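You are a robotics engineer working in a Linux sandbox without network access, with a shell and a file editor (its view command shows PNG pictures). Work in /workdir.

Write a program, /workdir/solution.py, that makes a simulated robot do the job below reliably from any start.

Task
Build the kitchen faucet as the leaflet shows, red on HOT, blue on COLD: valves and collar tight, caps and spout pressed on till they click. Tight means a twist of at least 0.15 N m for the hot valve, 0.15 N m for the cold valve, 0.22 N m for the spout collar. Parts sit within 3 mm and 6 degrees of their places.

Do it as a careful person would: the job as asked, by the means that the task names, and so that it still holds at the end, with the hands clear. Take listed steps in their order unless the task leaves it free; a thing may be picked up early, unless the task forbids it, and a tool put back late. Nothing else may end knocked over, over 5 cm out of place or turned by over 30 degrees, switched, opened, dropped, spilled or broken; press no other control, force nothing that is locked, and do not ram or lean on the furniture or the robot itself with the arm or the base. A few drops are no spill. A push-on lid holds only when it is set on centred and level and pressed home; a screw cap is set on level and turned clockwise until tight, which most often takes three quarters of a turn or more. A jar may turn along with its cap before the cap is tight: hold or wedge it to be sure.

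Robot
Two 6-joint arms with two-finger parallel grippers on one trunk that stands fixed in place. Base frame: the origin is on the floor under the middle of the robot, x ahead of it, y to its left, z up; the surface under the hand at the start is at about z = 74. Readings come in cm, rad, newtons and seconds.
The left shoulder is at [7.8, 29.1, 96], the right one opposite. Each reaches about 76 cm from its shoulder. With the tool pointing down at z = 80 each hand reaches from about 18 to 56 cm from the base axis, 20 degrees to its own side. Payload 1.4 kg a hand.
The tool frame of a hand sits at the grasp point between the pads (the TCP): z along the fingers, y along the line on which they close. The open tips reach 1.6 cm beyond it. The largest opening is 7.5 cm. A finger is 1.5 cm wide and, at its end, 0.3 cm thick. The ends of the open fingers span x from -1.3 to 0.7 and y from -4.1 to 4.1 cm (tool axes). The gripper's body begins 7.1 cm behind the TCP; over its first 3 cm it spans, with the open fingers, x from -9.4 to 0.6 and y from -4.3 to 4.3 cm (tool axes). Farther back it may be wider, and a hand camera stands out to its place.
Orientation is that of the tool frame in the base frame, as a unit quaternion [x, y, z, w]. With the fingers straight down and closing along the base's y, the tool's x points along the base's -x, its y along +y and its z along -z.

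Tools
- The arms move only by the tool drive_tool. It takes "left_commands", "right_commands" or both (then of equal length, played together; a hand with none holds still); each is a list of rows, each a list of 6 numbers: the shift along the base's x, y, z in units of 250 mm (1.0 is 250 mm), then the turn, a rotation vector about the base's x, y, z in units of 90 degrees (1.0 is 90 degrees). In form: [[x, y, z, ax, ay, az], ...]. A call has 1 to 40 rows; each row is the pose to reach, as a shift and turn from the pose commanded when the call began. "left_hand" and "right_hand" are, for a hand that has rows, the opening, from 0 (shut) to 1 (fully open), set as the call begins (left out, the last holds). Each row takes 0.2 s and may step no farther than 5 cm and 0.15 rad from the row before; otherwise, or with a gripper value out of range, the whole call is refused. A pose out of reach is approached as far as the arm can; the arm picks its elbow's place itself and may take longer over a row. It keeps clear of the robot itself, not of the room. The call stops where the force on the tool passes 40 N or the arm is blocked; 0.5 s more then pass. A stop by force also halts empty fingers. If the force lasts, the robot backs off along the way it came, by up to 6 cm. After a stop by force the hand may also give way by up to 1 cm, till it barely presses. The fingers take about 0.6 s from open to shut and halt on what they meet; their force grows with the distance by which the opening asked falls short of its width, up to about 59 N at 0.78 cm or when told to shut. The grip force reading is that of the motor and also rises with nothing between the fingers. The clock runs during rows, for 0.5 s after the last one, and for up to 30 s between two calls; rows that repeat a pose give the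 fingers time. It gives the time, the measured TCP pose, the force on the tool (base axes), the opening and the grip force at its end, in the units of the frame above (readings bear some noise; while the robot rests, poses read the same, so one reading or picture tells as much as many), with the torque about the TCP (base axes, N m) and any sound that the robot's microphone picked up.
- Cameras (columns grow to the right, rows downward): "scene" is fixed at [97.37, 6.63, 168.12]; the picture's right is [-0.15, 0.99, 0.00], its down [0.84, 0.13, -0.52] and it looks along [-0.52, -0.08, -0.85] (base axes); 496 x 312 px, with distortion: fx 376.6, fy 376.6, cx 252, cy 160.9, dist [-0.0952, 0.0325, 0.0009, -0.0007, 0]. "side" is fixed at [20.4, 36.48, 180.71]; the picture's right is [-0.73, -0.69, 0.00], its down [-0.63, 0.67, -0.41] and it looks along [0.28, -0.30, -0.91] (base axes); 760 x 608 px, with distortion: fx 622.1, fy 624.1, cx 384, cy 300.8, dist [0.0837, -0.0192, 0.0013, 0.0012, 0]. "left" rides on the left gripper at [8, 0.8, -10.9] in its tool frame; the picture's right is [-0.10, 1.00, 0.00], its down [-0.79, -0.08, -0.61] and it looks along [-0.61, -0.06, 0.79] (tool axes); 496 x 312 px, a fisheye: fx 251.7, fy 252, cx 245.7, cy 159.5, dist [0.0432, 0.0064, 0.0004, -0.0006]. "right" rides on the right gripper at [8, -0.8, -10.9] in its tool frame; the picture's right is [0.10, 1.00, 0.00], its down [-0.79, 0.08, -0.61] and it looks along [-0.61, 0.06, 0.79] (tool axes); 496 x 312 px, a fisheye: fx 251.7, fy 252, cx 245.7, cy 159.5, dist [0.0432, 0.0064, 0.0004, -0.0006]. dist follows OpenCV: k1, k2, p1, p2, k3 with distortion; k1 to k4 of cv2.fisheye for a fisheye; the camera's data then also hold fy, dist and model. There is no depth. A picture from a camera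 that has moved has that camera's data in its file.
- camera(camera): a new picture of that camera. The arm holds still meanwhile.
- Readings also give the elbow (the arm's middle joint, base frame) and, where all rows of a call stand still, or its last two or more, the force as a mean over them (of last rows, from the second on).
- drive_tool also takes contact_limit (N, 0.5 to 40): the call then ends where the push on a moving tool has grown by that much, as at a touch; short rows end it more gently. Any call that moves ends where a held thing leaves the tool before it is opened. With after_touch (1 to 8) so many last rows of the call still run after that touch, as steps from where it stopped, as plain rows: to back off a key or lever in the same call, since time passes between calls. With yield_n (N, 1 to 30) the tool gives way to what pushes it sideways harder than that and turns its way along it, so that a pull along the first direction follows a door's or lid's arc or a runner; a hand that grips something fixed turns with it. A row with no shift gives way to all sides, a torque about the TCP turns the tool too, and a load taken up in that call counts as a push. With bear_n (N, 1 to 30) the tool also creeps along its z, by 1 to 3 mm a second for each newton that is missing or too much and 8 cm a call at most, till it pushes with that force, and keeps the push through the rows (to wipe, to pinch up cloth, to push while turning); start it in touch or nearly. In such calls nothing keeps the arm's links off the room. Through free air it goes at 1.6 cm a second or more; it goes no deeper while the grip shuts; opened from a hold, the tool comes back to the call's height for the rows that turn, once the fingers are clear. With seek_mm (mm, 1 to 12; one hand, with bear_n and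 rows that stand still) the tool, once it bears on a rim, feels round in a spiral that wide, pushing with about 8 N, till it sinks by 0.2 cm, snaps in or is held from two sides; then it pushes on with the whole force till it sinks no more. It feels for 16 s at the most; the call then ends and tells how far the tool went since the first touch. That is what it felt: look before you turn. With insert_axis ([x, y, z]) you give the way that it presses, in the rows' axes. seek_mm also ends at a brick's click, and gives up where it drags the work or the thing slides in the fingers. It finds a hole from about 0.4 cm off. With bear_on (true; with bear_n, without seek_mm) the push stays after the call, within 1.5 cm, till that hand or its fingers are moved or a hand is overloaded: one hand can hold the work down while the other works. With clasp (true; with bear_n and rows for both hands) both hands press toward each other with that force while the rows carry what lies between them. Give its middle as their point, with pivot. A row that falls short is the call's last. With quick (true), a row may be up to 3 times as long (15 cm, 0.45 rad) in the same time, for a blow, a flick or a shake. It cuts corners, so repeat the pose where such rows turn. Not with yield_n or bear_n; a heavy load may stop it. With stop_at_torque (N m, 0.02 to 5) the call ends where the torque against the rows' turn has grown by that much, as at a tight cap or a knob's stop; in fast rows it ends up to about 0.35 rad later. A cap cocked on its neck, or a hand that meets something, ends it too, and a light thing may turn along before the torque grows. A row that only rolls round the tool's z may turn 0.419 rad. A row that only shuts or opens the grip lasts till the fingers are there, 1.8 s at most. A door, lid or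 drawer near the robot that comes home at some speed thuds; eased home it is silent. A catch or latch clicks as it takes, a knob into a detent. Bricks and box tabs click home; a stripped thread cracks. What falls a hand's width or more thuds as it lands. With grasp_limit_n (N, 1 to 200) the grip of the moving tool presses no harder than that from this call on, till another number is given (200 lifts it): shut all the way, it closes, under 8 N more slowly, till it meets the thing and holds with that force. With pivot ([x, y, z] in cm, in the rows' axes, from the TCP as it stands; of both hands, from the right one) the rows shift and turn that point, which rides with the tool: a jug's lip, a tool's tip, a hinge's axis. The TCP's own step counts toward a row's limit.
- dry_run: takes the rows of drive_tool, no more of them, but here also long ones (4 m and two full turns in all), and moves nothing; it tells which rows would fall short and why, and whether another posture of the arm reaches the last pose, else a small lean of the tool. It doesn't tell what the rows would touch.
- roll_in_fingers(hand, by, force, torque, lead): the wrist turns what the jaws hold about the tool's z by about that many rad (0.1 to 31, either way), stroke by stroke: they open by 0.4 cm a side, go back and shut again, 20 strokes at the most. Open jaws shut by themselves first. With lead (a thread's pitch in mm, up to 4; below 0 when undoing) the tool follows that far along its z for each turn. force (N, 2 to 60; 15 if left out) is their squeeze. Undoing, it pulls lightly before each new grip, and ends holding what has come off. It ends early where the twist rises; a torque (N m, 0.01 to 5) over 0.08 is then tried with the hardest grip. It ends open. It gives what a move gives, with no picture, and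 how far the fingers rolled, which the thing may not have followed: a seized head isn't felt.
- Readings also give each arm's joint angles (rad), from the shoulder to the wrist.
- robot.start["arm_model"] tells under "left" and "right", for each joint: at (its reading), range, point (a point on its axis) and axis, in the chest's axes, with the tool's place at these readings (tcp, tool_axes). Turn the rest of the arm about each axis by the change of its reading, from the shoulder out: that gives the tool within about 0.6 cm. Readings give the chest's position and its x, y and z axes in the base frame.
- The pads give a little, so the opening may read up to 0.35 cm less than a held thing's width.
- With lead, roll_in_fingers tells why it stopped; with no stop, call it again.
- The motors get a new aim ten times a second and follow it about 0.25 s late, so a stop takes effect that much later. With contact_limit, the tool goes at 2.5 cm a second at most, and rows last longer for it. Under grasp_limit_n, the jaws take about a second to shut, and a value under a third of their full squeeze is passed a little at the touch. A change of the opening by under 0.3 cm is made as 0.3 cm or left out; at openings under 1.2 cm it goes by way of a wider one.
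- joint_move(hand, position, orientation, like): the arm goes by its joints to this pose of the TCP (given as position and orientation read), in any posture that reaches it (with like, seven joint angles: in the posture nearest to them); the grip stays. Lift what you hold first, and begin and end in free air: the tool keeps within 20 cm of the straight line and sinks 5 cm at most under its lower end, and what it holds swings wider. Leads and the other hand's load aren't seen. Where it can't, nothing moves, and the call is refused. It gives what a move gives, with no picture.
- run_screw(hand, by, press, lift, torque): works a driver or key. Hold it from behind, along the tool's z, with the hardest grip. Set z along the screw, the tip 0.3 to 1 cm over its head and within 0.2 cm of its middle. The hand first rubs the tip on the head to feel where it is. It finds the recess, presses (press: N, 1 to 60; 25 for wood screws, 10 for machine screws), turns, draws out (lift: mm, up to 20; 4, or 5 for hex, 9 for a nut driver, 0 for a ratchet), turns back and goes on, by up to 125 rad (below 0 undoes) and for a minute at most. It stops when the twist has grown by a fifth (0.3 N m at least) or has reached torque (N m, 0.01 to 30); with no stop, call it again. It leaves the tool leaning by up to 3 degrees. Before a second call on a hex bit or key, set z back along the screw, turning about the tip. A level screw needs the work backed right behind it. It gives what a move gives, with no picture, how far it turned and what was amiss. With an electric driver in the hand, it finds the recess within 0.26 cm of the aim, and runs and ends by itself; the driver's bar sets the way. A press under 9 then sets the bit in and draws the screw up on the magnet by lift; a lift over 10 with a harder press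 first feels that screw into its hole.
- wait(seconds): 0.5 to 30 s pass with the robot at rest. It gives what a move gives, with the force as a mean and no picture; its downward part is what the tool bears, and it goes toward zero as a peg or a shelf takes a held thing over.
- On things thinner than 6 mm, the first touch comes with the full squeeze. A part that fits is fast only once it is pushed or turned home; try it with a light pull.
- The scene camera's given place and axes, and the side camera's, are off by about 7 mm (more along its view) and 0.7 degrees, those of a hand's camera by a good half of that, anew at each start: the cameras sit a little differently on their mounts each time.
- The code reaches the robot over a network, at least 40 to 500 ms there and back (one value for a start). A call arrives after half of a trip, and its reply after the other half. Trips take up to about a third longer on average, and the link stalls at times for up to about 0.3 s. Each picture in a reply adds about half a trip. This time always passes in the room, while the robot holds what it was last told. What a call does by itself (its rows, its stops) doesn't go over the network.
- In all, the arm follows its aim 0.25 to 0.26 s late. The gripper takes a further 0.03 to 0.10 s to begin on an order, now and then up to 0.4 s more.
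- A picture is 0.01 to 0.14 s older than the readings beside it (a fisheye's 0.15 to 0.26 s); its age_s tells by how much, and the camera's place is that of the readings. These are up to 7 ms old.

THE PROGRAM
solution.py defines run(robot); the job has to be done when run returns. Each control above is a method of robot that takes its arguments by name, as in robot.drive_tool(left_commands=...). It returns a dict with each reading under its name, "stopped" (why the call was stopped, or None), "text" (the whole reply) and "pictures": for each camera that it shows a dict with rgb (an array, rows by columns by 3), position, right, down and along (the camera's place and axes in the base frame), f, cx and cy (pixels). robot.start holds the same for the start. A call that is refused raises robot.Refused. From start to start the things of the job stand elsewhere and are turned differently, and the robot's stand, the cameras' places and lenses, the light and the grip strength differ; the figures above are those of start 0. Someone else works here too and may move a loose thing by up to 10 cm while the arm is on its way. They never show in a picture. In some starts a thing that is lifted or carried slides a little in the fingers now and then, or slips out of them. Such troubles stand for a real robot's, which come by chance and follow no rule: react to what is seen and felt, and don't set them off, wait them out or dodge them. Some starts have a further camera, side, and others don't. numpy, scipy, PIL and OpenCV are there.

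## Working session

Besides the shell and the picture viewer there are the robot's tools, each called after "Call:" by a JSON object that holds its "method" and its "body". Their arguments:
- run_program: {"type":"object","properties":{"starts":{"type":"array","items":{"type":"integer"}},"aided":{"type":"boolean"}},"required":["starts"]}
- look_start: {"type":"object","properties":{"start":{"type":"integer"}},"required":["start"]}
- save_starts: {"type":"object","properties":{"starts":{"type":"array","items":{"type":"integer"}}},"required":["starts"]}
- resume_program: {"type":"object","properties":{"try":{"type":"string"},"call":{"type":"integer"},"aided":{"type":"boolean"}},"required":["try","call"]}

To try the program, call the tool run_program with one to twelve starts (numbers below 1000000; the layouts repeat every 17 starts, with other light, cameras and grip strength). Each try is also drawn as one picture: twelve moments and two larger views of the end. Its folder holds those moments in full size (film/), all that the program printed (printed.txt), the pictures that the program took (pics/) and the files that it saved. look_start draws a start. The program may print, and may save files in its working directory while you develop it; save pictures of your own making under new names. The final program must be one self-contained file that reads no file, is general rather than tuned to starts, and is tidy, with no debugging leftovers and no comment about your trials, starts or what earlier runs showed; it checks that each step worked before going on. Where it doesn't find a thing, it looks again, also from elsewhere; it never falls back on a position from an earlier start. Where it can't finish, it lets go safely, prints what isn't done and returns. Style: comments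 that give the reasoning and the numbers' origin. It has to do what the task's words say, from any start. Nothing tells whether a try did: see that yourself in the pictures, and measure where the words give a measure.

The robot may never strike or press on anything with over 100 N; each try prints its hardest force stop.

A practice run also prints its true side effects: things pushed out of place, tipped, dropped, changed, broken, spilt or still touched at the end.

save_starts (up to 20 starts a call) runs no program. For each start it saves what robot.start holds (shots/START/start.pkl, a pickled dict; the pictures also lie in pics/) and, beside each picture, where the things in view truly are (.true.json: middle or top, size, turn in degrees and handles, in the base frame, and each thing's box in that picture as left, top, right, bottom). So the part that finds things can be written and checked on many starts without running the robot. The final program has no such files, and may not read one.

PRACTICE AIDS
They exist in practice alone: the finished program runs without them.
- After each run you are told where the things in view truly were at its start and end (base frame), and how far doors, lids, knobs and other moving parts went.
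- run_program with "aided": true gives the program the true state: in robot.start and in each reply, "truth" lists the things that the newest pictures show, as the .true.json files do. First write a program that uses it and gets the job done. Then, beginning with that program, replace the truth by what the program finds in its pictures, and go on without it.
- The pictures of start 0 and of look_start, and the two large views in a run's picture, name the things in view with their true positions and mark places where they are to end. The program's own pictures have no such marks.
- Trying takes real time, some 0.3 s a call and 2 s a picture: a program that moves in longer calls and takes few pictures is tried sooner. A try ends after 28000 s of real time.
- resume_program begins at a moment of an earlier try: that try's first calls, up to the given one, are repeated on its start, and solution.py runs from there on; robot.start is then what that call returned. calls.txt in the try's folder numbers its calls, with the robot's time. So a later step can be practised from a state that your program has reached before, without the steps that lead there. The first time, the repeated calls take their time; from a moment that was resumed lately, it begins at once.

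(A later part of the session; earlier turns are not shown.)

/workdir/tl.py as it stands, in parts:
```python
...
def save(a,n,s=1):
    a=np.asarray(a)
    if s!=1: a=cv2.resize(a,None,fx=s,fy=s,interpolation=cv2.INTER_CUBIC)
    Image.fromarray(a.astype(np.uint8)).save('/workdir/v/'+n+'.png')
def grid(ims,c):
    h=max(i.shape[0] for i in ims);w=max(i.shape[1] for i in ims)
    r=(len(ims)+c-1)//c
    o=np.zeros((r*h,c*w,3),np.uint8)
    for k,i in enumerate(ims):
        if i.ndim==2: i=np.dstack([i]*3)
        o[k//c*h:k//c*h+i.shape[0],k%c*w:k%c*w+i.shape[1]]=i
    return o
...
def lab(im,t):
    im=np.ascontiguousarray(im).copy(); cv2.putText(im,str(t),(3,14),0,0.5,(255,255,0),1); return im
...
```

```bash
cd /workdir && cat src/80_fit_in.py
```

```text
# ------------------------------------------------------------------ the leaflet's steps

class Step:
    """One step of the leaflet. The heights are those of the part's foot: where it first can meet
    what it goes onto, below which it is surely on, where it is let go, and where it ends. side
    is 1 for HOT, -1 for COLD. A part that clicks takes a push (N); one that screws, a twist (N m)."""

    def __init__(self, kind, side, entry, inside, release, seated, push=0.0, twist=0.0):
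        self.kind, self.side, self.push, self.twist = kind, side, push, twist
        self.entry, self.inside, self.release, self.seated = entry, inside, release, seated
        self.rests_at = release if twist else seated      # once it is let go
        self.name = {1: "hot ", 0: "", -1: "cold "}[side] + kind.name.split()[-1]
        # The handles have to stand square and the spout to face the front; the others may have any turn.
        self.period = kind.period if kind in (HANDLE, SPOUT) else 0.0


STEPS = (
    # The fingers can't open inside of the seat, so the washer falls its last 6 mm.
    [Step(WASHER, side, SEAT_TOP, 79.85, 79.4, 78.8) for side in (1, -1)]
    # A valve goes over the washer's stem, and its thread then draws it in by 5 mm.
    + [Step(kind, side, 81.6, 80.6, 80.0, 79.5, twist=0.15) for kind, side in ((HOT_VALVE, 1), (COLD_VALVE, -1))]
    + [Step(SHROUD, side, 81.9, 79.8, DECK_TOP, DECK_TOP) for side in (1, -1)]
    + [Step(HANDLE, side, 86.2, 84.9, 83.6, 83.6) for side in (1, -1)]
    + [Step(kind, side, 86.2, 85.75, 85.25, 85.25, push=16) for kind, side in ((HOT_CAP, 1), (COLD_CAP, -1))]
    # The finger in the seal doesn't pass over the post, so the seal is let go at its top.
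    + [Step(SEAL, 0, POST_TOP + 0.2, 81.0, 80.8, DECK_TOP), Step(COLLAR, 0, POST_TOP, 79.9, 79.4, 78.9, twist=0.22),
       Step(SPOUT, 0, 83.7, 82.4, 81.5, 81.5, push=27)])


def next_try(misses):
    """Where to try a part next, off the measured middle of its place: the likeliest spot that no miss rules out."""
    spots = np.array([(x, y, 0) for x in np.arange(-10, 11) for y in np.arange(-10, 11)]) * 0.05
    odds = np.exp(-0.5 * (spots ** 2).sum(1) / 0.17 ** 2)
    for miss in misses:
        odds *= 1 - 0.9 * np.exp(-0.5 * ((spots - miss) ** 2).sum(1) / 0.1 ** 2)
    return spots[odds.argmax()]


class Fitter(Hands):
    """Puts held parts into their places, and screws them tight."""

    def goal(self, step, height):
        return self.scene.front() @ shift(0, step.side * SEAT_Y, height)

    def approach_height(self, step):
        """From this height of its foot on, a part is well clear of what stands in its place."""
        tops = [solid.pose[2, 3] + solid.half[2] for solid in solids_of(self.scene.built)
                if over([solid], place_of(self.goal(step, 0))[None])[0]]
        return max(tops + [step.entry]) + 2.3

    def over_goal(self, arm, step, height):
        """The tool pose that has the held part in line with its place, its foot at this height."""
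        return turned_like(self.goal(step, height), arm.holding().pose, step.period) @ arm.grip.offer @ inverse(arm.held.pose)

    def sideways(self, arm, step):
        """How far the held part's foot is off the axis of its place."""
        return (place_of(arm.holding().pose @ inverse(arm.grip.offer)) - place_of(self.goal(step, 0))) * [1, 1, 0]

    # -------------------------------------------------------------- measuring at the faucet

    def anchored(self, picture, step, others, whole=None):
        """The picture with its place taken from the faucet in it, which is surer than the arm's readings."""
        fit = Fit(whole or self.scene.whole(), picture, shift(*place_of(self.goal(step, step.entry))), spread_of(0.25, 0.01), others)
        if fit.support > 0.3 and fit.count > 40:
            picture.put(self.scene.faucet.pose @ inverse(fit.pose) @ picture.pose, 0.03)
        return picture

    def post_watcher(self, arm, step, unlike=()):
        """Bring the other hand to where it sees the place of the arm's part from the side, if it can.

        A part swings about the line on which the fingers close, so it shows best along that."""
        watcher, put = self.other(arm), self.over_goal(arm, step, step.release)
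        points = carry(self.goal(step, step.entry), [(x, y, z) for x in (-0.7, 0.7) for y in (-0.7, 0.7) for z in (0.1, 1.2)])
        azimuth = wrap(heading(put[:, 1]) - heading(points[0] - arm_base(watcher.side)), math.pi)
        hands = [arm.pose, put, raised(backed(put, HANDLING[step.kind].clear_way(inverse(arm.held.pose))), 0.6)]
        pose, cost = self.viewpoint_for(watcher, points, 1.0, 21.0, azimuth, unlike,
                                        hiding=[Fingers(arm.width, self.over_goal(arm, step, step.entry + 0.6))],
                                        solids=[solid for hand in hands for solid in arm_solids(arm, hand)])
        if cost < 12:
            with contextlib.suppress(Setback):
                self.go(watcher, pose, opening=FULL_OPENING)

    def measure(self, arm, step, may_have_slid=False, twice=False):
        """See where the held part is: from its own hand and from the other, which may take two views."""
        pictures = [self.look(arm), self.look(self.other(arm))]
        if twice:
            self.post_watcher(arm, step, pictures[1:])
            pictures.append(self.look(self.other(arm)))
        held, fingers = arm.holding(), Fingers(arm.width, arm.pose)
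        pictures = [self.anchored(picture, step, [held, fingers]) for picture in pictures]
        # The fingers fix it along their y; across that it may have slid or swung.
        pivot, others = arm.pose @ shift(*PAD), [self.scene.whole(), fingers]
        seen = held.located(pictures, spread_of((0.2, 0.15, 0.2), (0.012, 0.025, 0.02)), others, pivot)
        if may_have_slid:
            swing = 0.2 if step.kind.size > 1.4 else 0.04      # a cap is too small to show its lean
            for slide in [(0, 0, 0), (0, 0, 0.9), (0.8, 0, 0.4), (-0.8, 0, 0.4), (0, 0, -0.9)]:
                slid = Thing(step.kind, arm.pose @ shift(*slide) @ arm.held.pose).located(
                    pictures, spread_of((0.5, 0.15, 0.5), (0.03, swing, 0.1)), others, pivot)
                seen = slid if slid.support > 1.12 * seen.support else seen
                if seen.support > 0.6 * step.kind.usual:
                    break
        if seen.support < 0.35 * step.kind.usual:
            raise Setback(f"the {step.kind.name} can't be made out in the hand")
        if step.kind is SPOUT:      # its own hand only sees the arc, which says little about the foot
            seen = Thing(SPIGOT, seen.pose).located(pictures[1:], spread_of(0.4, 0.02), others)
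        arm.held = Thing(step.kind, inverse(arm.pose) @ seen.pose)
        return distance(place_of(seen.pose), place_of(held.pose)) + 3 * angle_between(seen.pose, turned_like(held.pose, seen.pose, step.period))

    # -------------------------------------------------------------- putting in

    def line_up(self, arm, step, twice):
        """Bring the held part to just over its place, measuring till that changes nothing much."""
        self.measure(arm, step, may_have_slid=True, twice=twice)
        for _ in range(3):
            self.insist(arm.drive([self.over_goal(arm, step, height) for height in (arm.holding().pose[2, 3], step.entry + 0.6)], step=0.8))
            if self.measure(arm, step, twice=twice) < 0.25:
                break

    def insert(self, arm, step, put):
        """Lower the held part into its place, and press it home if it has to click."""
        self.go(arm, raised(put, self.approach_height(step) - step.release))
        self.post_watcher(arm, step)
        misses = []
        while len(misses) < 12:
            if len(misses) % 3 == 0:
                self.line_up(arm, step, twice=bool(misses) or step.kind is SPOUT)
            aim, clicks, entered = next_try(misses), self.rig.clicks, []
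            arm.settle(shift(*aim) @ self.over_goal(arm, step, step.entry + 0.6))

            def steer():     # once it has entered, the part is guided by what it goes onto
                if arm.holding().pose[2, 3] < step.entry - 0.1:
                    return np.zeros(3)
                entered.append(self.sideways(arm, step))
                return aim - entered[-1]

            def clicked():
                return self.rig.clicks > clicks

            depth = arm.holding().pose[2, 3] - step.release + 0.7 * (step.kind is not WASHER)
            if step.kind is WASHER:
                depth = min(depth, lowest_tip(arm.side, arm.width, arm.pose) - SEAT_TOP - 0.3)
            freely = self.sink(arm, depth, 4.0, steer, clicked)
            if step.push and not clicked() and arm.holding().pose[2, 3] < step.inside + 0.1 + 0.04 * len(misses):
                self.press(arm, step.push)
            beside = np.linalg.norm(self.sideways(arm, step)) > (0.25 if step.push else 0.8)      # the push has made it slide off
            if clicked() or arm.holding().pose[2, 3] < (step.entry - 0.2 if freely else step.inside) and not beside:
                return
            misses.append(entered[-1] if entered else aim)
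            self.relax(arm)
            self.insist(arm.nudge((step.entry + 0.7 - arm.holding().pose[2, 3]) * UP, step=0.5))
        self.insist(arm.nudge((self.approach_height(step) - step.entry) * UP, step=1.0))
        raise Setback(f"the {step.name} doesn't go in")

    def slip_on(self, arm):
        """Draw the seal's pinched side out over the post's edge, till its free side bears on the post."""
        outward = unit(arm.pose[:3, 1] * [1, 1, 0]) * np.sign(arm.grip.place[1, 3])
        self.relax(arm)
        arm.settle(shift(*(0.55 * outward + 0.1 * UP)) @ arm.pose, 0.1)

    def hangs_on_post(self, step, part):
        return step.kind is SEAL and part.shape is SEAL and distance(part.middle, place_of(self.goal(step, 79.6))) < 1.5

    def ease_down(self, step, seal):
        """Free a seal that hangs cocked on its post: one fingertip wipes its high side off the
        top, then both push it down, astride the post. Returns the arm that has done it."""
        high, opening = -unit(seal.pose[:3, 2] * [1, 1, 0]), 2.4
        azimuths, tilts = np.meshgrid(np.radians(np.arange(-180, 180, 10)), np.arange(0, 0.8, 0.08))
        tools = self.goal(step, POST_TOP + 0.25) @ pointing(azimuths.ravel(), tilts.ravel()) @ shift(-0.55, 0, -TIP)
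        costs = np.array([strain(arm, raised(tools, 1.0), opening, self.solids(arm, other_parked=True))
                          + strain(arm, np.array([raised(tools, -1.5), raised(tools, 4.0)]), opening, []).sum(0)
                          + 3 * tilts.ravel() ** 2 - 6 * (tools[:, :3, 1] @ high) ** 2 for arm in self.arms])
        which, k = np.unravel_index(costs.argmin(), costs.shape)
        arm, astride = self.arms[which], tools[k]
        # The wiping finger starts over the ring's hole, which lies the farther out the steeper it hangs.
        top = (carry(seal.pose, SEAL.middle) - place_of(self.goal(step, 0))) @ high + 1.385 * seal.pose[2, 2]
        start = astride @ shift(y=min(top - 2.7, -1.5) * np.sign(astride[:3, 1] @ high))
        self.park(self.other(arm))
        self.go(arm, raised(start, 3.0), opening=opening)
        self.approach(arm, start)
        if not self.approach(arm, astride):      # the ring gives no farther, so the finger steps over it
            self.insist(arm.drive([shift(*-0.2 * high) @ arm.pose, raised(arm.pose, 1.2), raised(astride, 1.2)], step=0.6))
            arm.settle(raised(astride, 0.9))
        self.sink(arm, arm.pose[2, 3] - astride[2, 3] + 1.8, 8.0, lambda: (place_of(astride) - place_of(arm.pose)) * [1, 1, 0])
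        self.insist(arm.drive([arm.pose, raised(astride, 1.0), raised(astride, 4.0)], step=1.0))
        arm.hold_still(1, opening=FULL_OPENING)
        return arm

    def perches(self, step, pose):
        """Where a part may be that has been let go over its place, turned like pose, or in any way if that is None."""
        if step.kind is SEAL:      # it may hang on the post's edge, leaning any way, a little or steeply
            return [self.goal(step, 80.0) @ spin(Z, yaw) @ shift(out) @ spin(Y, lean) @ shift(*-SEAL.middle)
                    for out, lean, count in ((0.1, 0.45, 6), (0.7, 0.95, 12)) for yaw in np.arange(count) * 2 * math.pi / count]
        if pose is not None:
            return [pose, raised(pose, step.entry - pose[2, 3])]
        in_line = [self.goal(step, height) @ spin(Z, yaw) for height in (step.release, step.entry) for yaw in step.kind.yaws(np.eye(4))[::2]]
        on_rim = [self.goal(step, step.entry) @ spin(Z, yaw) @ shift(0.9) for yaw in np.arange(6) * math.pi / 3]
        return in_line + on_rim * (step.kind is WASHER)

    def check(self, arm, step, pose=None):
        """Look at the place of this step, over which the arm has just let go of a part at this pose,
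        if one is given. Returns the part as it is seen, and whether it sits in its place."""
        goal = Thing(step.kind, self.goal(step, step.rests_at))
        goal.pose = turned_like(goal.pose, goal.pose if pose is None else pose, step.period)
        in_place, guesses = Thing(WASHER_STEM if step.kind is WASHER else step.kind, goal.pose), self.perches(step, pose)
        for close in (False, True)[pose is None:]:
            if close:
                self.unseen = solids_of([goal] + [Thing(step.kind, guess) for guess in guesses])
                pictures, others = self.try_looks(arm, [(goal.middle, 0.5, 17 + step.kind.size, {"azimuth": a}) for a in (-0.6, 0.6)]), []
                self.unseen = []
            else:
                pictures, others = [self.look(arm), self.look(self.other(arm))], [Fingers(arm.width, arm.pose)]
            pictures = [self.anchored(picture, step, others + [goal]) for picture in pictures]
            others = others + [self.scene.whole()]
            seated = in_place.located(pictures, spread_of(0.1, 0.03), others)
            astray = max((Thing(step.kind, guess).located(pictures, spread_of(0.4, 0.15), others) for guess in guesses),
                         key=lambda part: part.support)
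            seen = astray if astray.support > 1.2 * seated.support else seated
            seen.rating = seen.support / step.kind.usual
            if pose is None:      # with no word from the hand, the pictures have to be the surer
                seen.rating *= 0.8 * true_to_colour(seen)
            # The task allows 3 mm and 6 degrees.
            askew = angle_between(seen.pose, turned_like(goal.pose, seen.pose, step.period))
            off = distance(place_of(seen.pose), place_of(goal.pose)) if step.kind is SPOUT else distance(seen.middle, goal.middle)
            if seen.rating > 0.5 and off < 0.35 and askew < (0.09 if step.kind is HANDLE else 0.2):
                return seen, True
        return seen, False

    def square_up(self, step, spout):
        """Swivel the spout till its outlet faces the front within 1.3 degrees, which is 2.5 mm there."""
        goal, grip = self.goal(step, step.seated), on_arc(0.8, 0)
        planner = self.planner(spout)
        whole = planner.scene.whole()
        ways = [(cost + 2 * (tilt - 0.15) ** 2, arm, tool) for arm in self.arms
                for tilt, cost, tool in zip(TILTS, *planner.reaches(arm, grip, goal, np.abs(TILTS - 0.4) < 0.5))]
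        cost, arm, tool = min(ways, key=lambda way: way[0])
        held, aim = inverse(goal) @ tool, 0.0
        for tried in range(5):
            # From above, the line of its arc shows against the faucet's edges.
            pictures = []
            for _ in range(2):
                pictures += self.try_looks(arm, [(carry(goal, (-4, 0, 6)), 0.1, 27.0, {"unlike": pictures})])
            seen = Thing(SPOUT, spout.pose).located([self.anchored(picture, step, [], whole) for picture in pictures],
                                                    spread_of(0.15, (0.01, 0.01, 0.05)), [whole], goal @ shift(z=15))
            askew = heading((inverse(goal) @ seen.pose)[:, 0])
            spout.pose = goal @ spin(Z, askew)
            if abs(askew) < 0.022 or tried == 4 or cost > 10 or seen.support < 0.5 * SPOUT.usual:
                return
            aim -= 0.7 * askew * (tried > 0)      # what is left after a turn is the arm's own error
            self.go(arm, backed(spout.pose @ held, 5.0), opening=grip.opening)
            if self.approach(arm, spout.pose @ held):
                arm.hold_still(1, opening=0.0)
                arm.settle(goal @ spin(Z, aim) @ held)
            self.let_go(arm, grip.opening, 5.0)

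    # -------------------------------------------------------------- screwing

    def strokes(self, centre, opening):
        """The arm, the tool's tilt, and the first azimuth and the sweep of the longest stroke that is clear."""
        best = (-np.inf,)
        azimuths, tilts = np.radians(np.arange(-180, 181, 10)), np.arange(0.1, 0.95, 0.08)
        for arm in self.arms:
            tools = centre @ pointing(azimuths[None], tilts[:, None] + 0 * azimuths) @ shift(*-PAD)
            costs = (strain(arm, tools, opening, self.solids(arm, other_parked=True))
                     + strain(arm, raised(tools, -0.4), opening, []) + strain(arm, raised(tools, 7), opening, []))
            for (k, tilt), sixths in itertools.product(enumerate(tilts), (1, 2, 3)):
                worst = np.lib.stride_tricks.sliding_window_view(costs[k], 6 * sixths + 1).max(1)
                worth = 0.6 * sixths - worst.min() - 3 * (tilt - 0.26) ** 2
                if worth > best[0]:
                    best = worth, arm, tilt, azimuths[worst.argmin() + 6 * sixths], sixths * math.pi / 3
        if best[0] < -10:
            raise Setback("there is no room for the hand to turn")
        return best[1:]

    def screw(self, step, part):
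        """Turn the part clockwise, stroke by stroke, till it takes well over the twist that is asked."""
        height, width = (81.8, 2.9) if step.kind is not COLLAR else (82.4, 3.3)
        centre, opening = self.goal(step, height), width + 1.5
        arm, tilt, first, sweep = self.strokes(centre, opening)

        def tools(start, end, press=0.0):
            azimuths = np.linspace(start, end, 2 + int(abs(end - start) / 0.11))[1:]
            return raised(centre, -press) @ pointing(azimuths, tilt) @ shift(*-PAD)

        def azimuth():
            return first + wrap(heading((inverse(centre) @ arm.pose)[:, 1]) - math.pi / 2 - first + sweep / 2) - sweep / 2

        self.park(self.other(arm))
        start = tools(first, first)[-1]
        self.go(arm, raised(start, 7.0), opening=opening)
        turned, idle, tight = 0.0, [], False
        there = self.approach(arm, start)
        while there and not tight and turned < 5 * 2 * math.pi:        # three turns are usual
            arm.hold_still(1, opening=0.0)
            there = width - 0.7 < arm.width < width + 0.4
            for _ in range(12 * there):
                # The thread only takes under a light push, which the soft joints give for 3.5 mm.
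                if arm.drive(tools(azimuth(), first - sweep, 0.35), stop_at_torque=0.35):
                    idle.append(arm.reading("ft_torque")[2])
                    break
                tight = self.holds_twist(arm, centre, np.median(idle or [0.1]) + step.twist + 0.2)
                if tight or azimuth() < first - sweep + 0.05:
                    break
            turned += first - azimuth()
            part.pose = self.goal(step, step.seated if tight else step.release) @ spin(Z, azimuth() + math.pi / 2)
            self.relax(arm)
            arm.hold_still(1, opening=opening)
            if there and not tight:
                self.insist(arm.drive(tools(azimuth(), first), turn=0.14))
                arm.settle(start, 0.12)
        self.insist(arm.nudge(7.0 * UP))
        if not tight:
            raise Setback(f"the {step.name} doesn't get tight")

    def holds_twist(self, arm, centre, twist):
        """Turn on by small steps; tells whether the twist then rises to this and stays."""
        twists = []
        for _ in range(8):
            self.insist(arm.drive(centre @ spin(Z, -0.04) @ inverse(centre) @ arm.to_true(arm.aim), rest=3))
            twists.append(arm.reading("ft_torque")[2])
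            if len(twists) > 1 and min(twists[-2:]) > twist:
                return True
            if len(twists) > 2 and twists[-1] < twists[-3] + 0.1 and twists[-1] < twist:
                break
        return False
```

View /workdir/runs/037_start121/film.png

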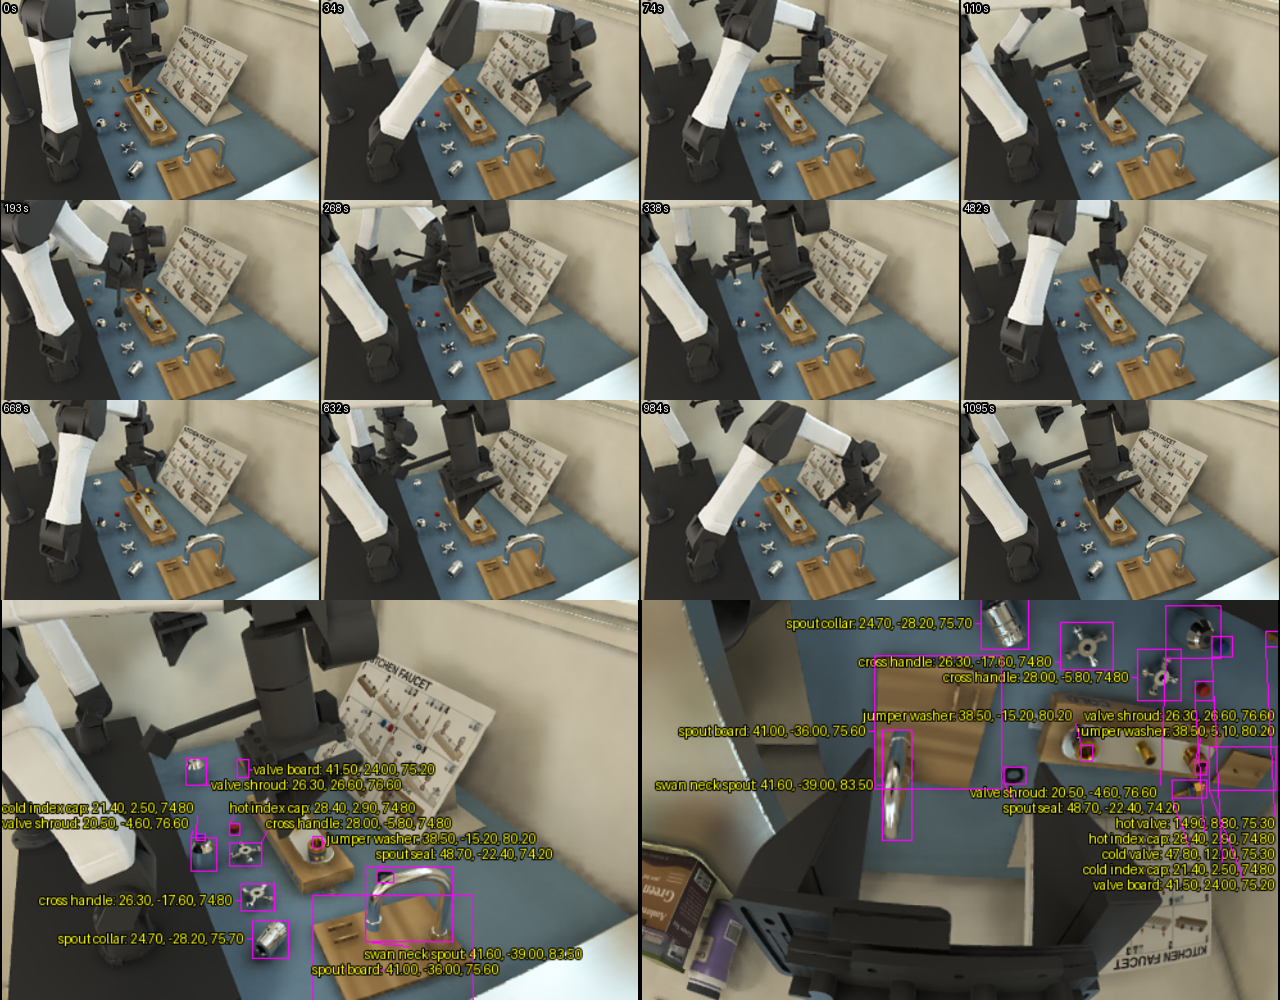

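```bash
cd /workdir && ls runs/037_start121/pics | grep png | tr '\n' ' ' | cut -c1-3500; echo; sed -n 215,330p runs/037_start121/calls.txt | tr '\n' ';'
```

```text
000_left.png 000_right.png 000_scene.png 000_side.png 005_left.png 008_left.png 012_left.png 016_left.png 019_left.png 023_left.png 028_right.png 031_right.png 035_right.png 039_right.png 042_right.png 046_right.png 050_right.png 053_right.png 057_right.png 060_right.png 064_right.png 067_right.png 071_right.png 075_right.png 081_left.png 084_left.png 088_left.png 091_left.png 095_left.png 098_left.png 102_left.png 105_left.png 109_left.png 112_left.png 117_left.png 126_left.png 128_right.png 131_left.png 133_right.png 151_left.png 153_right.png 158_right.png 161_right.png 165_right.png 176_right.png 178_left.png 181_right.png 183_left.png 201_right.png 203_left.png 209_left.png 212_left.png 226_left.png 229_left.png 233_left.png 236_left.png 239_left.png 243_left.png 248_right.png 253_left.png 256_left.png 260_left.png 263_left.png 266_left.png 269_left.png 274_right.png 278_left.png 282_left.png 285_left.png 288_left.png 291_left.png 296_right.png 299_right.png 302_right.png 305_right.png 308_right.png 312_right.png 315_right.png 318_right.png 321_right.png 324_right.png 328_right.png 331_right.png 334_right.png 337_right.png 340_right.png 343_right.png 347_right.png 350_right.png 353_right.png 356_right.png 359_right.png 362_right.png 366_right.png 370_left.png 373_left.png 376_left.png 379_left.png 382_left.png 385_left.png 389_left.png 392_left.png 395_left.png 398_left.png 401_left.png 404_left.png 407_left.png 411_left.png 414_left.png 417_left.png 420_left.png 424_right.png 428_right.png 431_right.png 434_right.png 437_right.png 440_right.png 443_right.png 447_right.png 450_right.png 453_right.png 456_right.png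 459_right.png 462_right.png 466_right.png 469_right.png 472_right.png 476_right.png 479_right.png 482_right.png 485_right.png 489_right.png 492_right.png 496_left.png 499_left.png 502_left.png 505_left.png 508_left.png 511_left.png 514_left.png 518_left.png 521_left.png 524_left.png 527_left.png 530_left.png 533_left.png 536_left.png 539_left.png 543_left.png 546_left.png 549_left.png 553_right.png 556_right.png 559_right.png 562_right.png 565_right.png 570_right.png 573_right.png 576_right.png 579_right.png 582_right.png 585_right.png 588_right.png 592_right.png 596_right.png 599_right.png 602_right.png 605_right.png 608_right.png 611_right.png 614_right.png 617_right.png 620_right.png 624_right.png 628_left.png 631_left.png 634_left.png 637_left.png 640_left.png 643_left.png 646_left.png 649_left.png 652_left.png 655_left.png 

215 364.2 s drive_tool;216 369.7 s drive_tool;217 370.8 s wait;218 370.9 s camera;219 372.6 s drive_tool;220 373.7 s wait;221 373.9 s camera;222 388.8 s drive_tool;223 389.9 s wait;224 390.0 s camera;225 395.2 s drive_tool;226 396.3 s wait;227 396.4 s camera;228 401.5 s drive_tool;229 402.6 s wait;230 402.7 s camera;231 404.7 s drive_tool;232 405.8 s wait;233 405.9 s camera;234 410.8 s drive_tool;235 416.2 s drive_tool;236 417.3 s wait;237 417.4 s camera;238 424.7 s drive_tool;239 428.7 s drive_tool;240 429.8 s wait;241 429.9 s camera;242 432.8 s drive_tool;243 433.9 s wait;244 434.0 s camera;245 438.1 s drive_tool;246 439.2 s wait;247 439.3 s camera;248 443.6 s drive_tool;249 444.7 s wait;250 444.8 s camera;251 447.1 s drive_tool;252 448.2 s wait;253 448.3 s camera;254 452.1 s drive_tool;255 456.4 s drive_tool;256 457.5 s wait;257 457.6 s camera;258 459.7 s drive_tool;259 460.8 s wait;260 460.9 s camera;261 464.2 s drive_tool;262 465.3 s wait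;263 465.4 s camera;264 472.3 s drive_tool;265 473.4 s wait;266 473.5 s camera;267 476.3 s drive_tool;268 477.4 s wait;269 477.5 s camera;270 482.3 s drive_tool;271 483.4 s wait;272 483.5 s camera;273 486.4 s drive_tool;274 487.5 s wait;275 487.7 s camera;276 490.4 s drive_tool;277 491.6 s wait;278 491.7 s camera;279 496.7 s drive_tool;280 497.8 s wait;281 497.9 s camera;282 502.4 s drive_tool;283 503.5 s wait;284 503.6 s camera;285 507.9 s drive_tool;286 509.1 s wait;287 509.1 s camera;288 513.9 s drive_tool;289 515.0 s wait;290 515.0 s camera;291 518.2 s drive_tool;292 519.3 s wait;293 519.4 s camera;294 521.9 s drive_tool;295 523.0 s wait;296 523.1 s camera;297 524.6 s drive_tool;298 525.7 s wait;299 525.9 s camera;300 529.2 s drive_tool;301 530.3 s wait;302 530.4 s camera;303 534.0 s drive_tool;304 535.1 s wait;305 535.2 s camera;306 537.9 s drive_tool;307 539.0 s wait;308 539.1 s camera;309 541.7 s drive_tool;310 542.8 s wait;311 542.9 s camera;312 547.1 s drive_tool;313 548.2 s wait;314 548.3 s camera;315 553.1 s drive_tool;316 554.2 s wait;317 554.3 s camera;318 560.2 s drive_tool;319 561.4 s wait;320 561.5 s camera;321 565.3 s drive_tool;322 566.4 s wait;323 566.5 s camera;324 570.6 s drive_tool;325 573.8 s drive_tool;326 574.9 s wait;327 575.0 s camera;328 578.0 s drive_tool;329 579.1 s wait;330 579.2 s camera;
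```

```bash
cd /workdir && cat src/70_crew.py; cat dv.py
```

```text
# ------------------------------------------------------------------ moving and looking

def parked(arm):
    """A pose high at the arm's own side, out of the other arm's way."""
    return shift(25.0, 33.0 * arm.side, 103.0) @ pointing(0, 0.15)


class Crew:
    """Both arms in the room: it moves them clear of everything known, and looks with their cameras."""

    def __init__(self, robot):
        self.rig = Rig(robot)
        self.arms = [Arm(self.rig, name) for name in SIDES]
        self.scene = None
        self.unseen = []         # room to stay out of until it has been looked at
        self.daring = 0.0        # how much tighter than usual a way may be, once wider ones have failed

    def other(self, arm):
        return self.arms[arm is self.arms[0]]

    def nearest_arm(self, place):
        return min(self.arms, key=lambda arm: distance(arm_base(arm.side), place))

    def things(self):
        """Everything that stands on the table or beside it."""
        if self.scene is None:
            return self.unseen + TRUNK
        return self.unseen + TRUNK + self.scene.fixtures() + solids_of(self.scene.loose + self.scene.built)

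    def solids(self, arm, other_parked=False):
        other = self.other(arm)
        table = block(np.eye(4), 200, 200, 0, TABLE)
        held = [] if other.held is None else solids_of([other.holding()])
        return self.things() + [table] + held + arm_solids(other, parked(other) if other_parked else other.pose)

    def insist(self, arrived):
        if not arrived:
            raise Setback(self.rig.readings["stopped"] or "a pose was out of reach")

    def go(self, arm, goal, opening=None):
        """Move to the goal by a clear way. If the fingers are to change, they travel with the narrower opening."""
        if opening is not None and opening < arm.opening:
            arm.hold_still(1, opening=opening)
        load = None
        if arm.held is not None:
            points = carry(arm.held.pose, arm.held.shape.points[::3])
            load = np.c_[points, np.full(len(points), 0.3)]
        poses, lack = route(arm, arm.pose, goal, self.solids(arm), load, load is not None and self.scene.hazard)
        if lack > 2.0 + self.daring:
            raise Setback("no clear way was found")
        if not arm.drive(poses, step=3.6 if load is None and lack < 1.0 else 1.8, turn=0.14, rest=1):
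            reason = self.rig.readings["stopped"]
            arm.nudge(2.0 * UP, step=1.0)      # off whatever it has met
            raise Setback(reason or "a pose was out of reach")
        self.insist(arm.catch_up(goal))
        if opening is not None and opening > arm.opening + 0.1:
            arm.hold_still(1, opening=opening)

    def park(self, arm):
        if distance(place_of(arm.pose), place_of(parked(arm))) > 5:
            try:
                self.go(arm, parked(arm))
            except Setback:      # the other arm may have to make way first
                self.go(self.other(arm), parked(self.other(arm)))
                self.go(arm, parked(arm))

    def look(self, arm):
        self.rig.call("wait", seconds=0.5)      # a picture is a quarter of a second old, and the arm lags as much
        return Picture(arm, self.rig.call("camera", camera=arm.name)["pictures"][arm.name])

    def viewpoint_for(self, arm, points, slant, away, azimuth=0.0, unlike=(), hiding=(), solids=()):
        """The best tool pose to see these points from, and what speaks against it.

        slant, away and azimuth (counted from the arm's own direction to them) are wishes;
        the view should differ from those of the pictures in unlike."""
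        target = np.mean(points, axis=0)
        turns, slants, aways = (v.ravel() for v in np.meshgrid(
            np.arange(-2.0, 2.01, 0.2), np.arange(0, 1.35, 0.11), away * np.array([0.85, 1, 1.25, 1.55])))
        tools = viewpoint(arm, target, heading(target - arm_base(arm.side)) + turns, slants, aways[:, None])
        eyes = place_of(tools @ arm.mount)
        costs = (slants - slant) ** 2 + 0.25 * (turns - azimuth) ** 2 + 4 * np.log(aways / away) ** 2
        for picture in unlike:
            costs += 2 * np.exp(-((unit(eyes - target) - unit(place_of(picture.pose) - target)) ** 2).sum(1) / 0.6 ** 2)
        costs += strain(arm, tools, arm.opening if arm.held else FULL_OPENING, self.solids(arm) + list(solids), 3.0)
        hiding = list(hiding) + ([] if self.scene is None else self.scene.hiding())
        best = np.argsort(costs)[:150]
        costs[best] += [5 * hidden(eye, points, hiding).mean() for eye in eyes[best]]
        k = best[np.argmin(costs[best])]
        return tools[k], costs[k]

    def look_at(self, arm, points, slant, away, **wishes):
        """A picture of these points, or None if the arm finds no place to take it from."""
        tool, cost = self.viewpoint_for(arm, np.reshape(points, (-1, 3)), slant, away, **wishes)
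        if cost > 12:
            return None
        self.go(arm, tool, None if arm.held else FULL_OPENING)
        return self.look(arm)

    def try_looks(self, arm, views):
        """Pictures for a list of look_at's arguments, leaving out those that can't be had."""
        self.park(self.other(arm))
        pictures = []
        for points, slant, away, wishes in views:
            try:
                pictures.append(self.look_at(arm, points, slant, away, **wishes))
            except Setback:
                continue
        return [picture for picture in pictures if picture is not None]

    # -------------------------------------------------------------- the first survey

    def survey(self):
        """Find the faucet, calibrate the arms on it, and find the fixtures and the parts."""
        # Until they are found, the spout (18 cm tall) and the wall at the left may be anywhere.
        self.unseen = [block(shift(60.0), 42, 60, 0, 91), block(shift(y=66.0), 100, 20, 0, 200), block(shift(88.0), 20, 60, 0, 102)]
        pictures = []
        for away, slant in ((33, 0.0), (38, 0.4), (33, 0.8)):
            for arm in self.arms:
                places = [(24, 32), (42, 34), (60, 34), (62, 6), (44, 6), (25, 4)]
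                mine = self.try_looks(arm, [((x, y * arm.side, TABLE), slant, away, {}) for x, y in places])
                find_fingertips(arm, mine)
                pictures += mine
            spotted = spot_faucet(pictures)
            fits = [fit for fit in (Thing(FAUCET, pose).fit(picture, 0.7, 0.05) for picture, pose in spotted) if fit.support > 0.45]
            if len({fit.picture.arm for fit in fits}) == len(self.arms):
                break
        else:
            raise Setback("the faucet wasn't found")
        self.scene = Scene(spotted[0][1])
        self.scene.faucet.fits = fits
        calibrate(self.scene.faucet)
        self.refine(pictures, (0.5,))

        # Views from all round make each joint's error show. The small parts are under 7 cm tall.
        self.unseen = [block(self.scene.faucet.pose, 40, 50, 0, 81)] + (
            self.unseen[:1] if self.scene.spout_board is None else [block(self.scene.spout_board, 11, 9, 0, 93)])
        views = [(0, -1.2, 0.5, 27), (6, -0.6, 0.2, 24), (-6, 0, 0.8, 26), (8, 0, 0.3, 20),
                 (6, 0.6, 0.7, 22), (0, 1.2, 0.3, 26), (3, 0.9, 0.1, 22), (0, -0.3, 0.5, 21)]
        for arm in self.arms[::-1]:
            pictures += self.try_looks(arm, [(carry(self.scene.faucet.pose, (0, y * arm.side, 79)), slant, away,
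                                              {"azimuth": azimuth * arm.side}) for y, azimuth, slant, away in views])
        self.refine(pictures, (0.4, 0.25, 0.15))
        self.scene.find_hot_side(pictures)
        self.scene.find_parts(pictures, self.scene.table_span())
        for part in [part for part in self.scene.loose if part.rating < 0.75]:      # the true one may be in the way elsewhere
            with contextlib.suppress(Setback):
                self.inspect(part, self.nearest_arm(part.middle))
        self.unseen = []
        if self.scene.missing():
            self.search(pictures)

    def refine(self, pictures, leeways):
        """Calibrate on the faucet anew, with each of these leeways (cm) for its fits, and find the fixtures."""
        faucet = self.scene.faucet
        for leeway in leeways:
            for picture in pictures:
                picture.reckon()
            fits = [faucet.fit(picture, leeway, leeway / 18) for picture in pictures]
            faucet.fits = [fit for fit in fits if fit.support > 0.45 and fit.count > 80]
            calibrate(faucet)
        for picture in pictures:
            picture.reckon()
        self.scene.find_fixtures(pictures)

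    # -------------------------------------------------------------- looking for parts

    def scan(self, places, pictures, away):
        """Add pictures until each of the places shows well in about two, or is found to be hidden."""
        def worth(picture):
            eye = place_of(picture.pose)
            seen = sample(picture.free, picture.project(places)) * self.scene.trust(eye, places)
            return seen * np.minimum((away / np.linalg.norm(places - eye, axis=1)) ** 3, 1)

        need = 1.5 - sum(worth(picture) for picture in pictures) + np.zeros(len(places))
        near = np.exp(-((places[:, None] - places) ** 2).sum(-1) / 10 ** 2)
        for arm in sorted(self.arms, key=lambda arm: arm.pose[2, 3]):
            mine = places[:, 1] * arm.side >= 0
            while (need[mine] > 0.3).any():
                k = np.argmax(near @ np.maximum(need, 0) * (need > 0.3) * mine)
                earlier = [picture for picture in pictures if worth(picture)[k] > 0.3]
                for picture in self.try_looks(arm, [(places[k], 0.3, 0.85 * away, {"unlike": earlier})]):
                    pictures.append(picture)
                    need -= worth(picture)
                need -= 0.8 * near[k] ** 3

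    @contextlib.contextmanager
    def wary(self):
        """Meanwhile keep clear of the missing parts. One may stand anywhere on the table or the
        faucet, a lost one also where it was or 10 cm from there."""
        scene = self.scene
        self.unseen = [block(scene.faucet.pose, 40, 50, 0, 81), block(scene.faucet.pose, 5, 15, 0, 84)] + [
            drum(shift(*part.middle[:2]), part.shape.size + 10, 0, carry(part.pose, part.shape.body)[:, 2].max())
            for part in scene.lost]
        if SPOUT in scene.missing() and scene.spout_board is not None:
            self.unseen.append(block(scene.spout_board, 11, 9, 0, 93))
        try:
            yield
        finally:
            self.unseen = []

    def search(self, pictures, near=None, reach=14.0, away=30.0):
        """Look over the table, or only within reach of a place, for the parts that are missing."""
        scene = self.scene
        places = carry(scene.faucet.pose, [(x, y, TABLE) for x in np.arange(-25, 24, 4.0) for y in np.arange(-46, 47, 4.0)])
        places[:, 2] = scene.ground(places) + 0.8
        wanted = ~over(placed(scene.leaflet, UNDER_LEAFLET), places)
        span = scene.table_span()
        if near is not None:
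            wanted &= np.linalg.norm(places[:, :2] - near[:2], axis=1) < reach
            span = near[:2] - reach - 4, near[:2] + reach + 4
        with self.wary():
            self.scan(places[wanted], pictures, away)
        scene.find_boards(pictures, 0.65)      # they may have been moved, by hand or by a falling part
        scene.find_parts(pictures, span, 0.55 if near is None else 0.72)      # a poor find nearby mustn't end the search

    def search_faucet(self):
        """Look at the faucet from all round, for missing parts that have fallen onto it."""
        scene, pictures = self.scene, []
        with self.wary():
            for arm, (azimuth, slant) in itertools.product(self.arms, ((-0.9, 0.7), (0.0, 0.1), (0.9, 0.6))):
                points = carry(scene.faucet.pose, [(0, y * arm.side, SEAT_TOP) for y in (-6, 4, 14)])
                pictures += self.try_looks(arm, [(points, slant, 24.0, {"azimuth": azimuth * arm.side, "unlike": pictures})])
        span = carry(scene.faucet.pose, [(-12, -22, 0), (12, 22, 0)])[:, :2]
        scene.find_parts(pictures, span, 0.66, scene.strays(pictures, scene.missing()))

    def inspect(self, part, arm):
        """The loose part as close pictures of this arm show it, and those pictures."""
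        kind, pictures, scene = part.shape, [], self.scene
        points = carry(part.pose, kind.points[::len(kind.points) // 8])
        scene.loose.remove(part)
        others = list(scene.loose)
        scene.loose.append(part)
        for azimuth in (-0.5, 0.5, 0.0):
            wishes = {"azimuth": azimuth * arm.side, "unlike": pictures}
            pictures += self.try_looks(arm, [(points, 1.0 if kind is SPOUT else 0.45, 17 + 1.3 * kind.size, wishes)])
            if len(pictures) > 1:
                span = part.middle[:2] - kind.size - 4, part.middle[:2] + kind.size + 4
                found = [scene.examined(guess, pictures) for guess in [Thing(kind, part.pose)] + scene.guesses(pictures, [kind], span, 2)]
                seen = max(found, key=lambda seen: seen.rating * (not any(overlap(seen, other) for other in others + scene.built)))
                if seen.rating > 0.65:
                    scene.loose[-1] = seen
                    return seen, pictures
        scene.doubt(part)
        raise Setback(f"the {kind.name} isn't where it was")
# dev helpers on top of the src modules
import glob,pickle,json,types,time,sys
from tl import st,tr,save,grid,lab,big
for _f in sorted(glob.glob('/workdir/src/*.py')): exec(compile(open(_f).read(),_f,'exec'))
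np.set_printoptions(precision=2,suppress=True,linewidth=170)
class FakeRobot:
    def __init__(s,start): s.start=start
def arms_of(start):
    rig=Rig(FakeRobot(start)); return rig,{n:Arm(rig,n) for n in SIDES}
def pic_of(arms,rec):
    a=arms[rec['cam']]; a.rig.readings=rec['r']; p=Picture(a,rec['pic']); p.truth=rec.get('truth'); p.tag=rec.get('tag'); p.n=rec.get('n'); return p
def dots(im,uv,s,col=(255,0,255),r=1.0):
    for u in ((np.asarray(uv).reshape(-1,2)+.5)*s-.5):
        if abs(u).max()<5000: cv2.circle(im,tuple(np.round(u*16).astype(int).tolist()),int(16*r),col,-1,cv2.LINE_AA,4)
def recs(d): return [pickle.load(open(f,'rb')) for f in sorted(glob.glob(glob.glob(f'/workdir/runs/{d}')[0]+'/snap*.pkl'))]
def load(d):
    R=recs(d); rig,A=arms_of(st(int(d.split('start')[1])%17)); return A,[pic_of(A,r) for r in R]
def overlay(p,pieces,pose,s=2,others=(),im=None,col=(255,0,255)):
    if im is None: im=big(p.rgb,s)
    eye=carry(inverse(pose),place_of(p.pose)); sp=3*min(25,distance(place_of(p.pose),place_of(pose)))/252
    rows=np.concatenate([q.edges(eye,sp) for q in pieces]); rows=rows[~hidden(eye,rows[:,:3],pieces)]
    P=carry(pose,rows[:,:3]); P=P[~hidden(place_of(p.pose),P,others)]; dots(im,p.project(P),s,col); return im
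def crop(im,p,pt,s,h=40):
    u,v=np.round((p.project(np.array(pt,float))+.5)*s).astype(int); h=int(h*s)
    return cv2.getRectSubPix(im,(2*h,2*h),(float(u),float(v)))
def calib(A,P,start=None):
    for a in A.values(): find_fingertips(a,[p for p in P if p.arm is a and p.tag=='table'])
    f=spot_faucet([p for p in P if p.tag=='table']) if start is None else start
    S=Scene(f[0][1]); F=S.faucet
    F.fits=[x for x in [Thing(FAUCET,g).fit(p,.7,.05) for p,g in f] if x.support>.45]; mis=calibrate(F)
    for it in range(3):
        for p in P: p.reckon()
        F.fits=[x for x in [F.fit(p,(.5,.25,.15)[it],(.025,.015,.01)[it]) for p in P] if x.support>.45 and x.count>80]; mis=calibrate(F)
    for p in P: p.reckon()
    return S,mis
def zoom(p,pieces,pose,pt,h=30,size=330,others=(),both=False):
    s=size/2/h; c=p.project(np.array(pt,float)); M=np.array([[s,0,size/2-s*c[0]],[0,s,size/2-s*c[1]]])
    im=cv2.warpAffine(p.rgb,M,(size,size),flags=cv2.INTER_CUBIC); raw=im.copy()
    if pieces:
        eye=carry(inverse(pose),place_of(p.pose)); sp=2*distance(place_of(p.pose),pt)/252
        rows=np.concatenate([q.edges(eye,sp) for q in pieces]); rows=rows[~hidden(eye,rows[:,:3],pieces)]
        P=carry(pose,rows[:,:3]); P=P[~hidden(place_of(p.pose),P,others)]; dots(im,p.project(P)@M[:,:2].T+M[:,2],1,(255,0,255),1.1)
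    return np.hstack([raw,im]) if both else im
def tpose(t):
    c=t['centre']; L=t['size'][2]
    if t['tilt']>60: return shift(*c)@spin(Z,math.radians(t['yaw']))@spin(Y,math.pi/2)@shift(z=-L/2)
    return shift(c[0],c[1],t['foot_top_z'][0])@spin(Z,math.radians(t['yaw']))
def refload(i):
    FXY,CAL=pickle.load(open('/workdir/v/ref.pkl','rb')); R=recs(f'018_start{i}'); rig,A=arms_of(st(i))
    for h in A: A[h].errors=CAL[i][h]
    return shift(*FXY[i]),A,[pic_of(A,r) for r in R]
def mosaic(P,T,hx,hy,z,k=.1,pw=8):
    x,y=np.meshgrid(np.arange(hx,-hx,-k),np.arange(hy,-hy,-k),indexing='ij'); Q=carry(T,np.dstack([x,y,0*x+z])); num=den=0
    for p in P:
        uv=p.project(Q); w=sample(p.free,uv)*(30/np.linalg.norm(Q-place_of(p.pose),axis=-1))**pw; num=num+sample(p.smooth,uv)*w[...,None]; den=den+w
    return (num/(den[...,None]+1e-6)).astype(np.uint8)
def truths(P):
    out=[]
    for p in P:
        for t in p.truth or []:
            if not any(o['name']==t['name'] and distance(o['centre'],t['centre'])<1 for o in out): out.append(t)
    return out
KN={'jumper washer':WASHER,'hot valve':HOT_VALVE,'cold valve':COLD_VALVE,'valve shroud':SHROUD,'cross handle':HANDLE,'hot index cap':HOT_CAP,'cold index cap':COLD_CAP,'spout seal':SEAL,'spout collar':COLLAR,'swan neck spout':SPOUT}
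BY={k.name:k for k in PARTS}
def detload(i):
    E,F,sb,vb,lf,L=pickle.load(open(f'/workdir/v/det{i}.pkl','rb')); R=[r for r in recs(f'018_start{i}') if r['tag']!='narrow']; rig,A=arms_of(st(i))
    for h in A: A[h].errors,A[h].fingertips=E[h]
    S=Scene(F); S.spout_board,S.valve_board,S.leaflet=sb,vb,lf; S.loose=[Thing(BY[n],T) for n,T,r in L]
    S.G=F@inverse(shift(*pickle.load(open('/workdir/v/ref.pkl','rb'))[0][i]))
    return S,A,[pic_of(A,r) for r in R]
def show(q,h=None,size=240,n=3,both=False):
    return [lab(zoom(f.picture,q.shape.pieces,f.pose,q.middle,h=h or 1.25*q.shape.size*252/distance(place_of(f.picture.pose),q.middle),size=size,others=f.picture.own_hand,both=both),f'{q.shape.name} {f.support:.2f}') for f in q.fits[:n]]
FAU={i:v for i,v in enumerate([(53.5,0),(48.5,0),(38.5,-5),(43.5,-5),(43.5,5),(53.5,-5),(53.5,5),(43.5,-5),(38.5,5),(53.5,5),(48.5,5),(53.5,0),(53.5,5),(53.5,-5),(43.5,0),(43.5,0),(53.5,5)])}
def true_thing(t):
    k=KN[t['name']]; c=np.array(t['centre'])
    if k is SPOUT: return Thing(k,shift(*c[:2],c[2]-8.55)@spin(Z,math.radians(t['yaw']+90))@shift(5.5))
    tilt=math.radians(t['tilt']); R=spin(Z,math.radians(t['yaw']))@spin(Y,tilt)
    return Thing(k,shift(*c)@R@shift(*-k.middle))
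def true_scene(i):
    rig,A=arms_of(st(i)); S=Scene(shift(*FAU[i])); T=tr(i)
    if i<12:
        D,_,P=detload(i); Gi=inverse(D.G); S.leaflet=Gi@D.leaflet; S.spout_board=Gi@D.spout_board; S.valve_board=Gi@D.valve_board
        for t in truths(P):
            if not any(o['name']==t['name'] and distance(o['centre'],t['centre'])<1 for o in T): T.append(t)
    else:
        S.leaflet=shift(FAU[i][0]+18,FAU[i][1]+5)
        for t in T:
            if t['name']=='valve board': S.valve_board=shift(*t['centre'][:2])@spin(Z,math.radians(t['yaw']+90))
            if 'swan' in t['name']: S.spout_board=raised(true_thing(t).pose,-75)@inverse(SOCKET); S.spout_board[2,3]=0
    S.loose=[true_thing(t) for t in T if t['name'] in KN]
    if i<12:
        for q in S.loose:
            c=[o for o in D.loose if o.shape is q.shape and distance(carry(Gi,o.middle),q.middle)<1.3]
            if c and (not upright(q.pose) or q.shape is SEAL): q.pose=shift(*(q.middle-carry(Gi,c[0].middle)))@Gi@c[0].pose
    return S,A
def snap(run,n):
    "picture n of a harness run, with the state it was taken in"
    d=glob.glob(f'/workdir/runs/{run}')[0]; r=pickle.load(open(f'{d}/snap{n:04d}.pkl','rb')); r['pic']['rgb']=cv2.imdecode(r['pic']['rgb'],1)
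    i=int(d.split('start')[1]); s=st(i%17)
    if i>=17 and os.path.exists(d+'/start.pkl'): s=pickle.load(open(d+'/start.pkl','rb'))
    rig,A=arms_of(s); D=r['state']
    for h in A: A[h].errors,A[h].fingertips=D['cal'][h]; A[h].held=D['held'][h] and Thing(BY[D['held'][h][0]],D['held'][h][1])
    p=pic_of(A,r); p.A=A; p.r=r['r']; p.call=r['call']; p.S=None
    if D['scene']:
        F,sb,vb,lf,L,B,h=D['scene']; S=p.S=Scene(F); S.spout_board,S.valve_board,S.leaflet,S.hot_is_left=sb,vb,lf,h
        S.loose=[Thing(BY[n],T) for n,T in L]; S.built=[Thing(BY[n],T) for n,T in B]; p.G=F@inverse(shift(*FAU[i%17]))
    return p
def sheet(run,ns,name='s',cols=4,s=1):
    ims=[]
    for n in ns:
        p=snap(run,n); ims.append(lab(cv2.resize(p.rgb,None,fx=s,fy=s,interpolation=cv2.INTER_AREA if s<1 else cv2.INTER_CUBIC),f'{n} {p.arm.name} {p.tag} {p.r["clock"]:.0f}'))
    save(grid(ims,cols),name)
import os
def trace(run):
    f=open(glob.glob(f'/workdir/runs/{run}')[0]+'/trace.pkl','rb'); out=[]
    while True:
        try: out.append(pickle.load(f))
        except Exception: return out
def job_of(p):
    j=Job.__new__(Job); j.arms=list(p.A.values()); j.rig=p.arm.rig; j.scene=p.S; j.unseen=[]; j.shunned=[]; j.daring=0; j.current=None
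    for a in j.arms:
        a.aim=a.read_pose(); a.opening=a.width
        if a.held: a.grip=HANDLING[a.held.shape].grips[0]
    return j
def set_state(j,t):
    "put a trace entry's readings into a job"
    r=dict(j.rig.readings); h=t['arm']; r[h+'_position']=place_of(t['read']).tolist(); r[h+'_orientation']=Rotation.from_matrix(t['read'][:3,:3]).as_quat().tolist(); r[h+'_gripper_width']=t['w']; j.rig.readings=r
    return [a for a in j.arms if a.name==h][0]
```

```bash
cd /workdir && python3 - <<E
from tl import *
import cv2
ims=[lab(cv2.imread(f'runs/037_start121/pics/{n}.png')[:,:,::-1].copy(),n) for n in ['209_left','212_left','226_left','229_left','233_left','236_left','239_left','243_left','248_right']]
save(grid(ims,3),'s')
E
sed -n 185,216p runs/037_start121/calls.txt | tr '\n' ';'
```

```text
185 288.8 s drive_tool;186 289.6 s drive_tool;187 291.4 s drive_tool;188 292.2 s drive_tool;189 293.1 s drive_tool;190 294.5 s drive_tool;191 303.5 s drive_tool;192 304.7 s drive_tool;193 305.8 s wait;194 305.9 s camera;195 307.0 s drive_tool;196 308.1 s wait;197 308.3 s camera;198 321.0 s drive_tool;199 322.1 s wait;200 322.2 s camera;201 327.3 s drive_tool;202 328.4 s wait;203 328.6 s camera;204 333.8 s drive_tool;205 334.9 s wait;206 335.0 s camera;207 336.9 s drive_tool;208 338.0 s wait;209 338.1 s camera;210 343.0 s drive_tool;211 348.5 s drive_tool;212 349.7 s drive_tool;213 350.8 s wait;214 350.9 s camera;215 364.2 s drive_tool;216 369.7 s drive_tool;
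```

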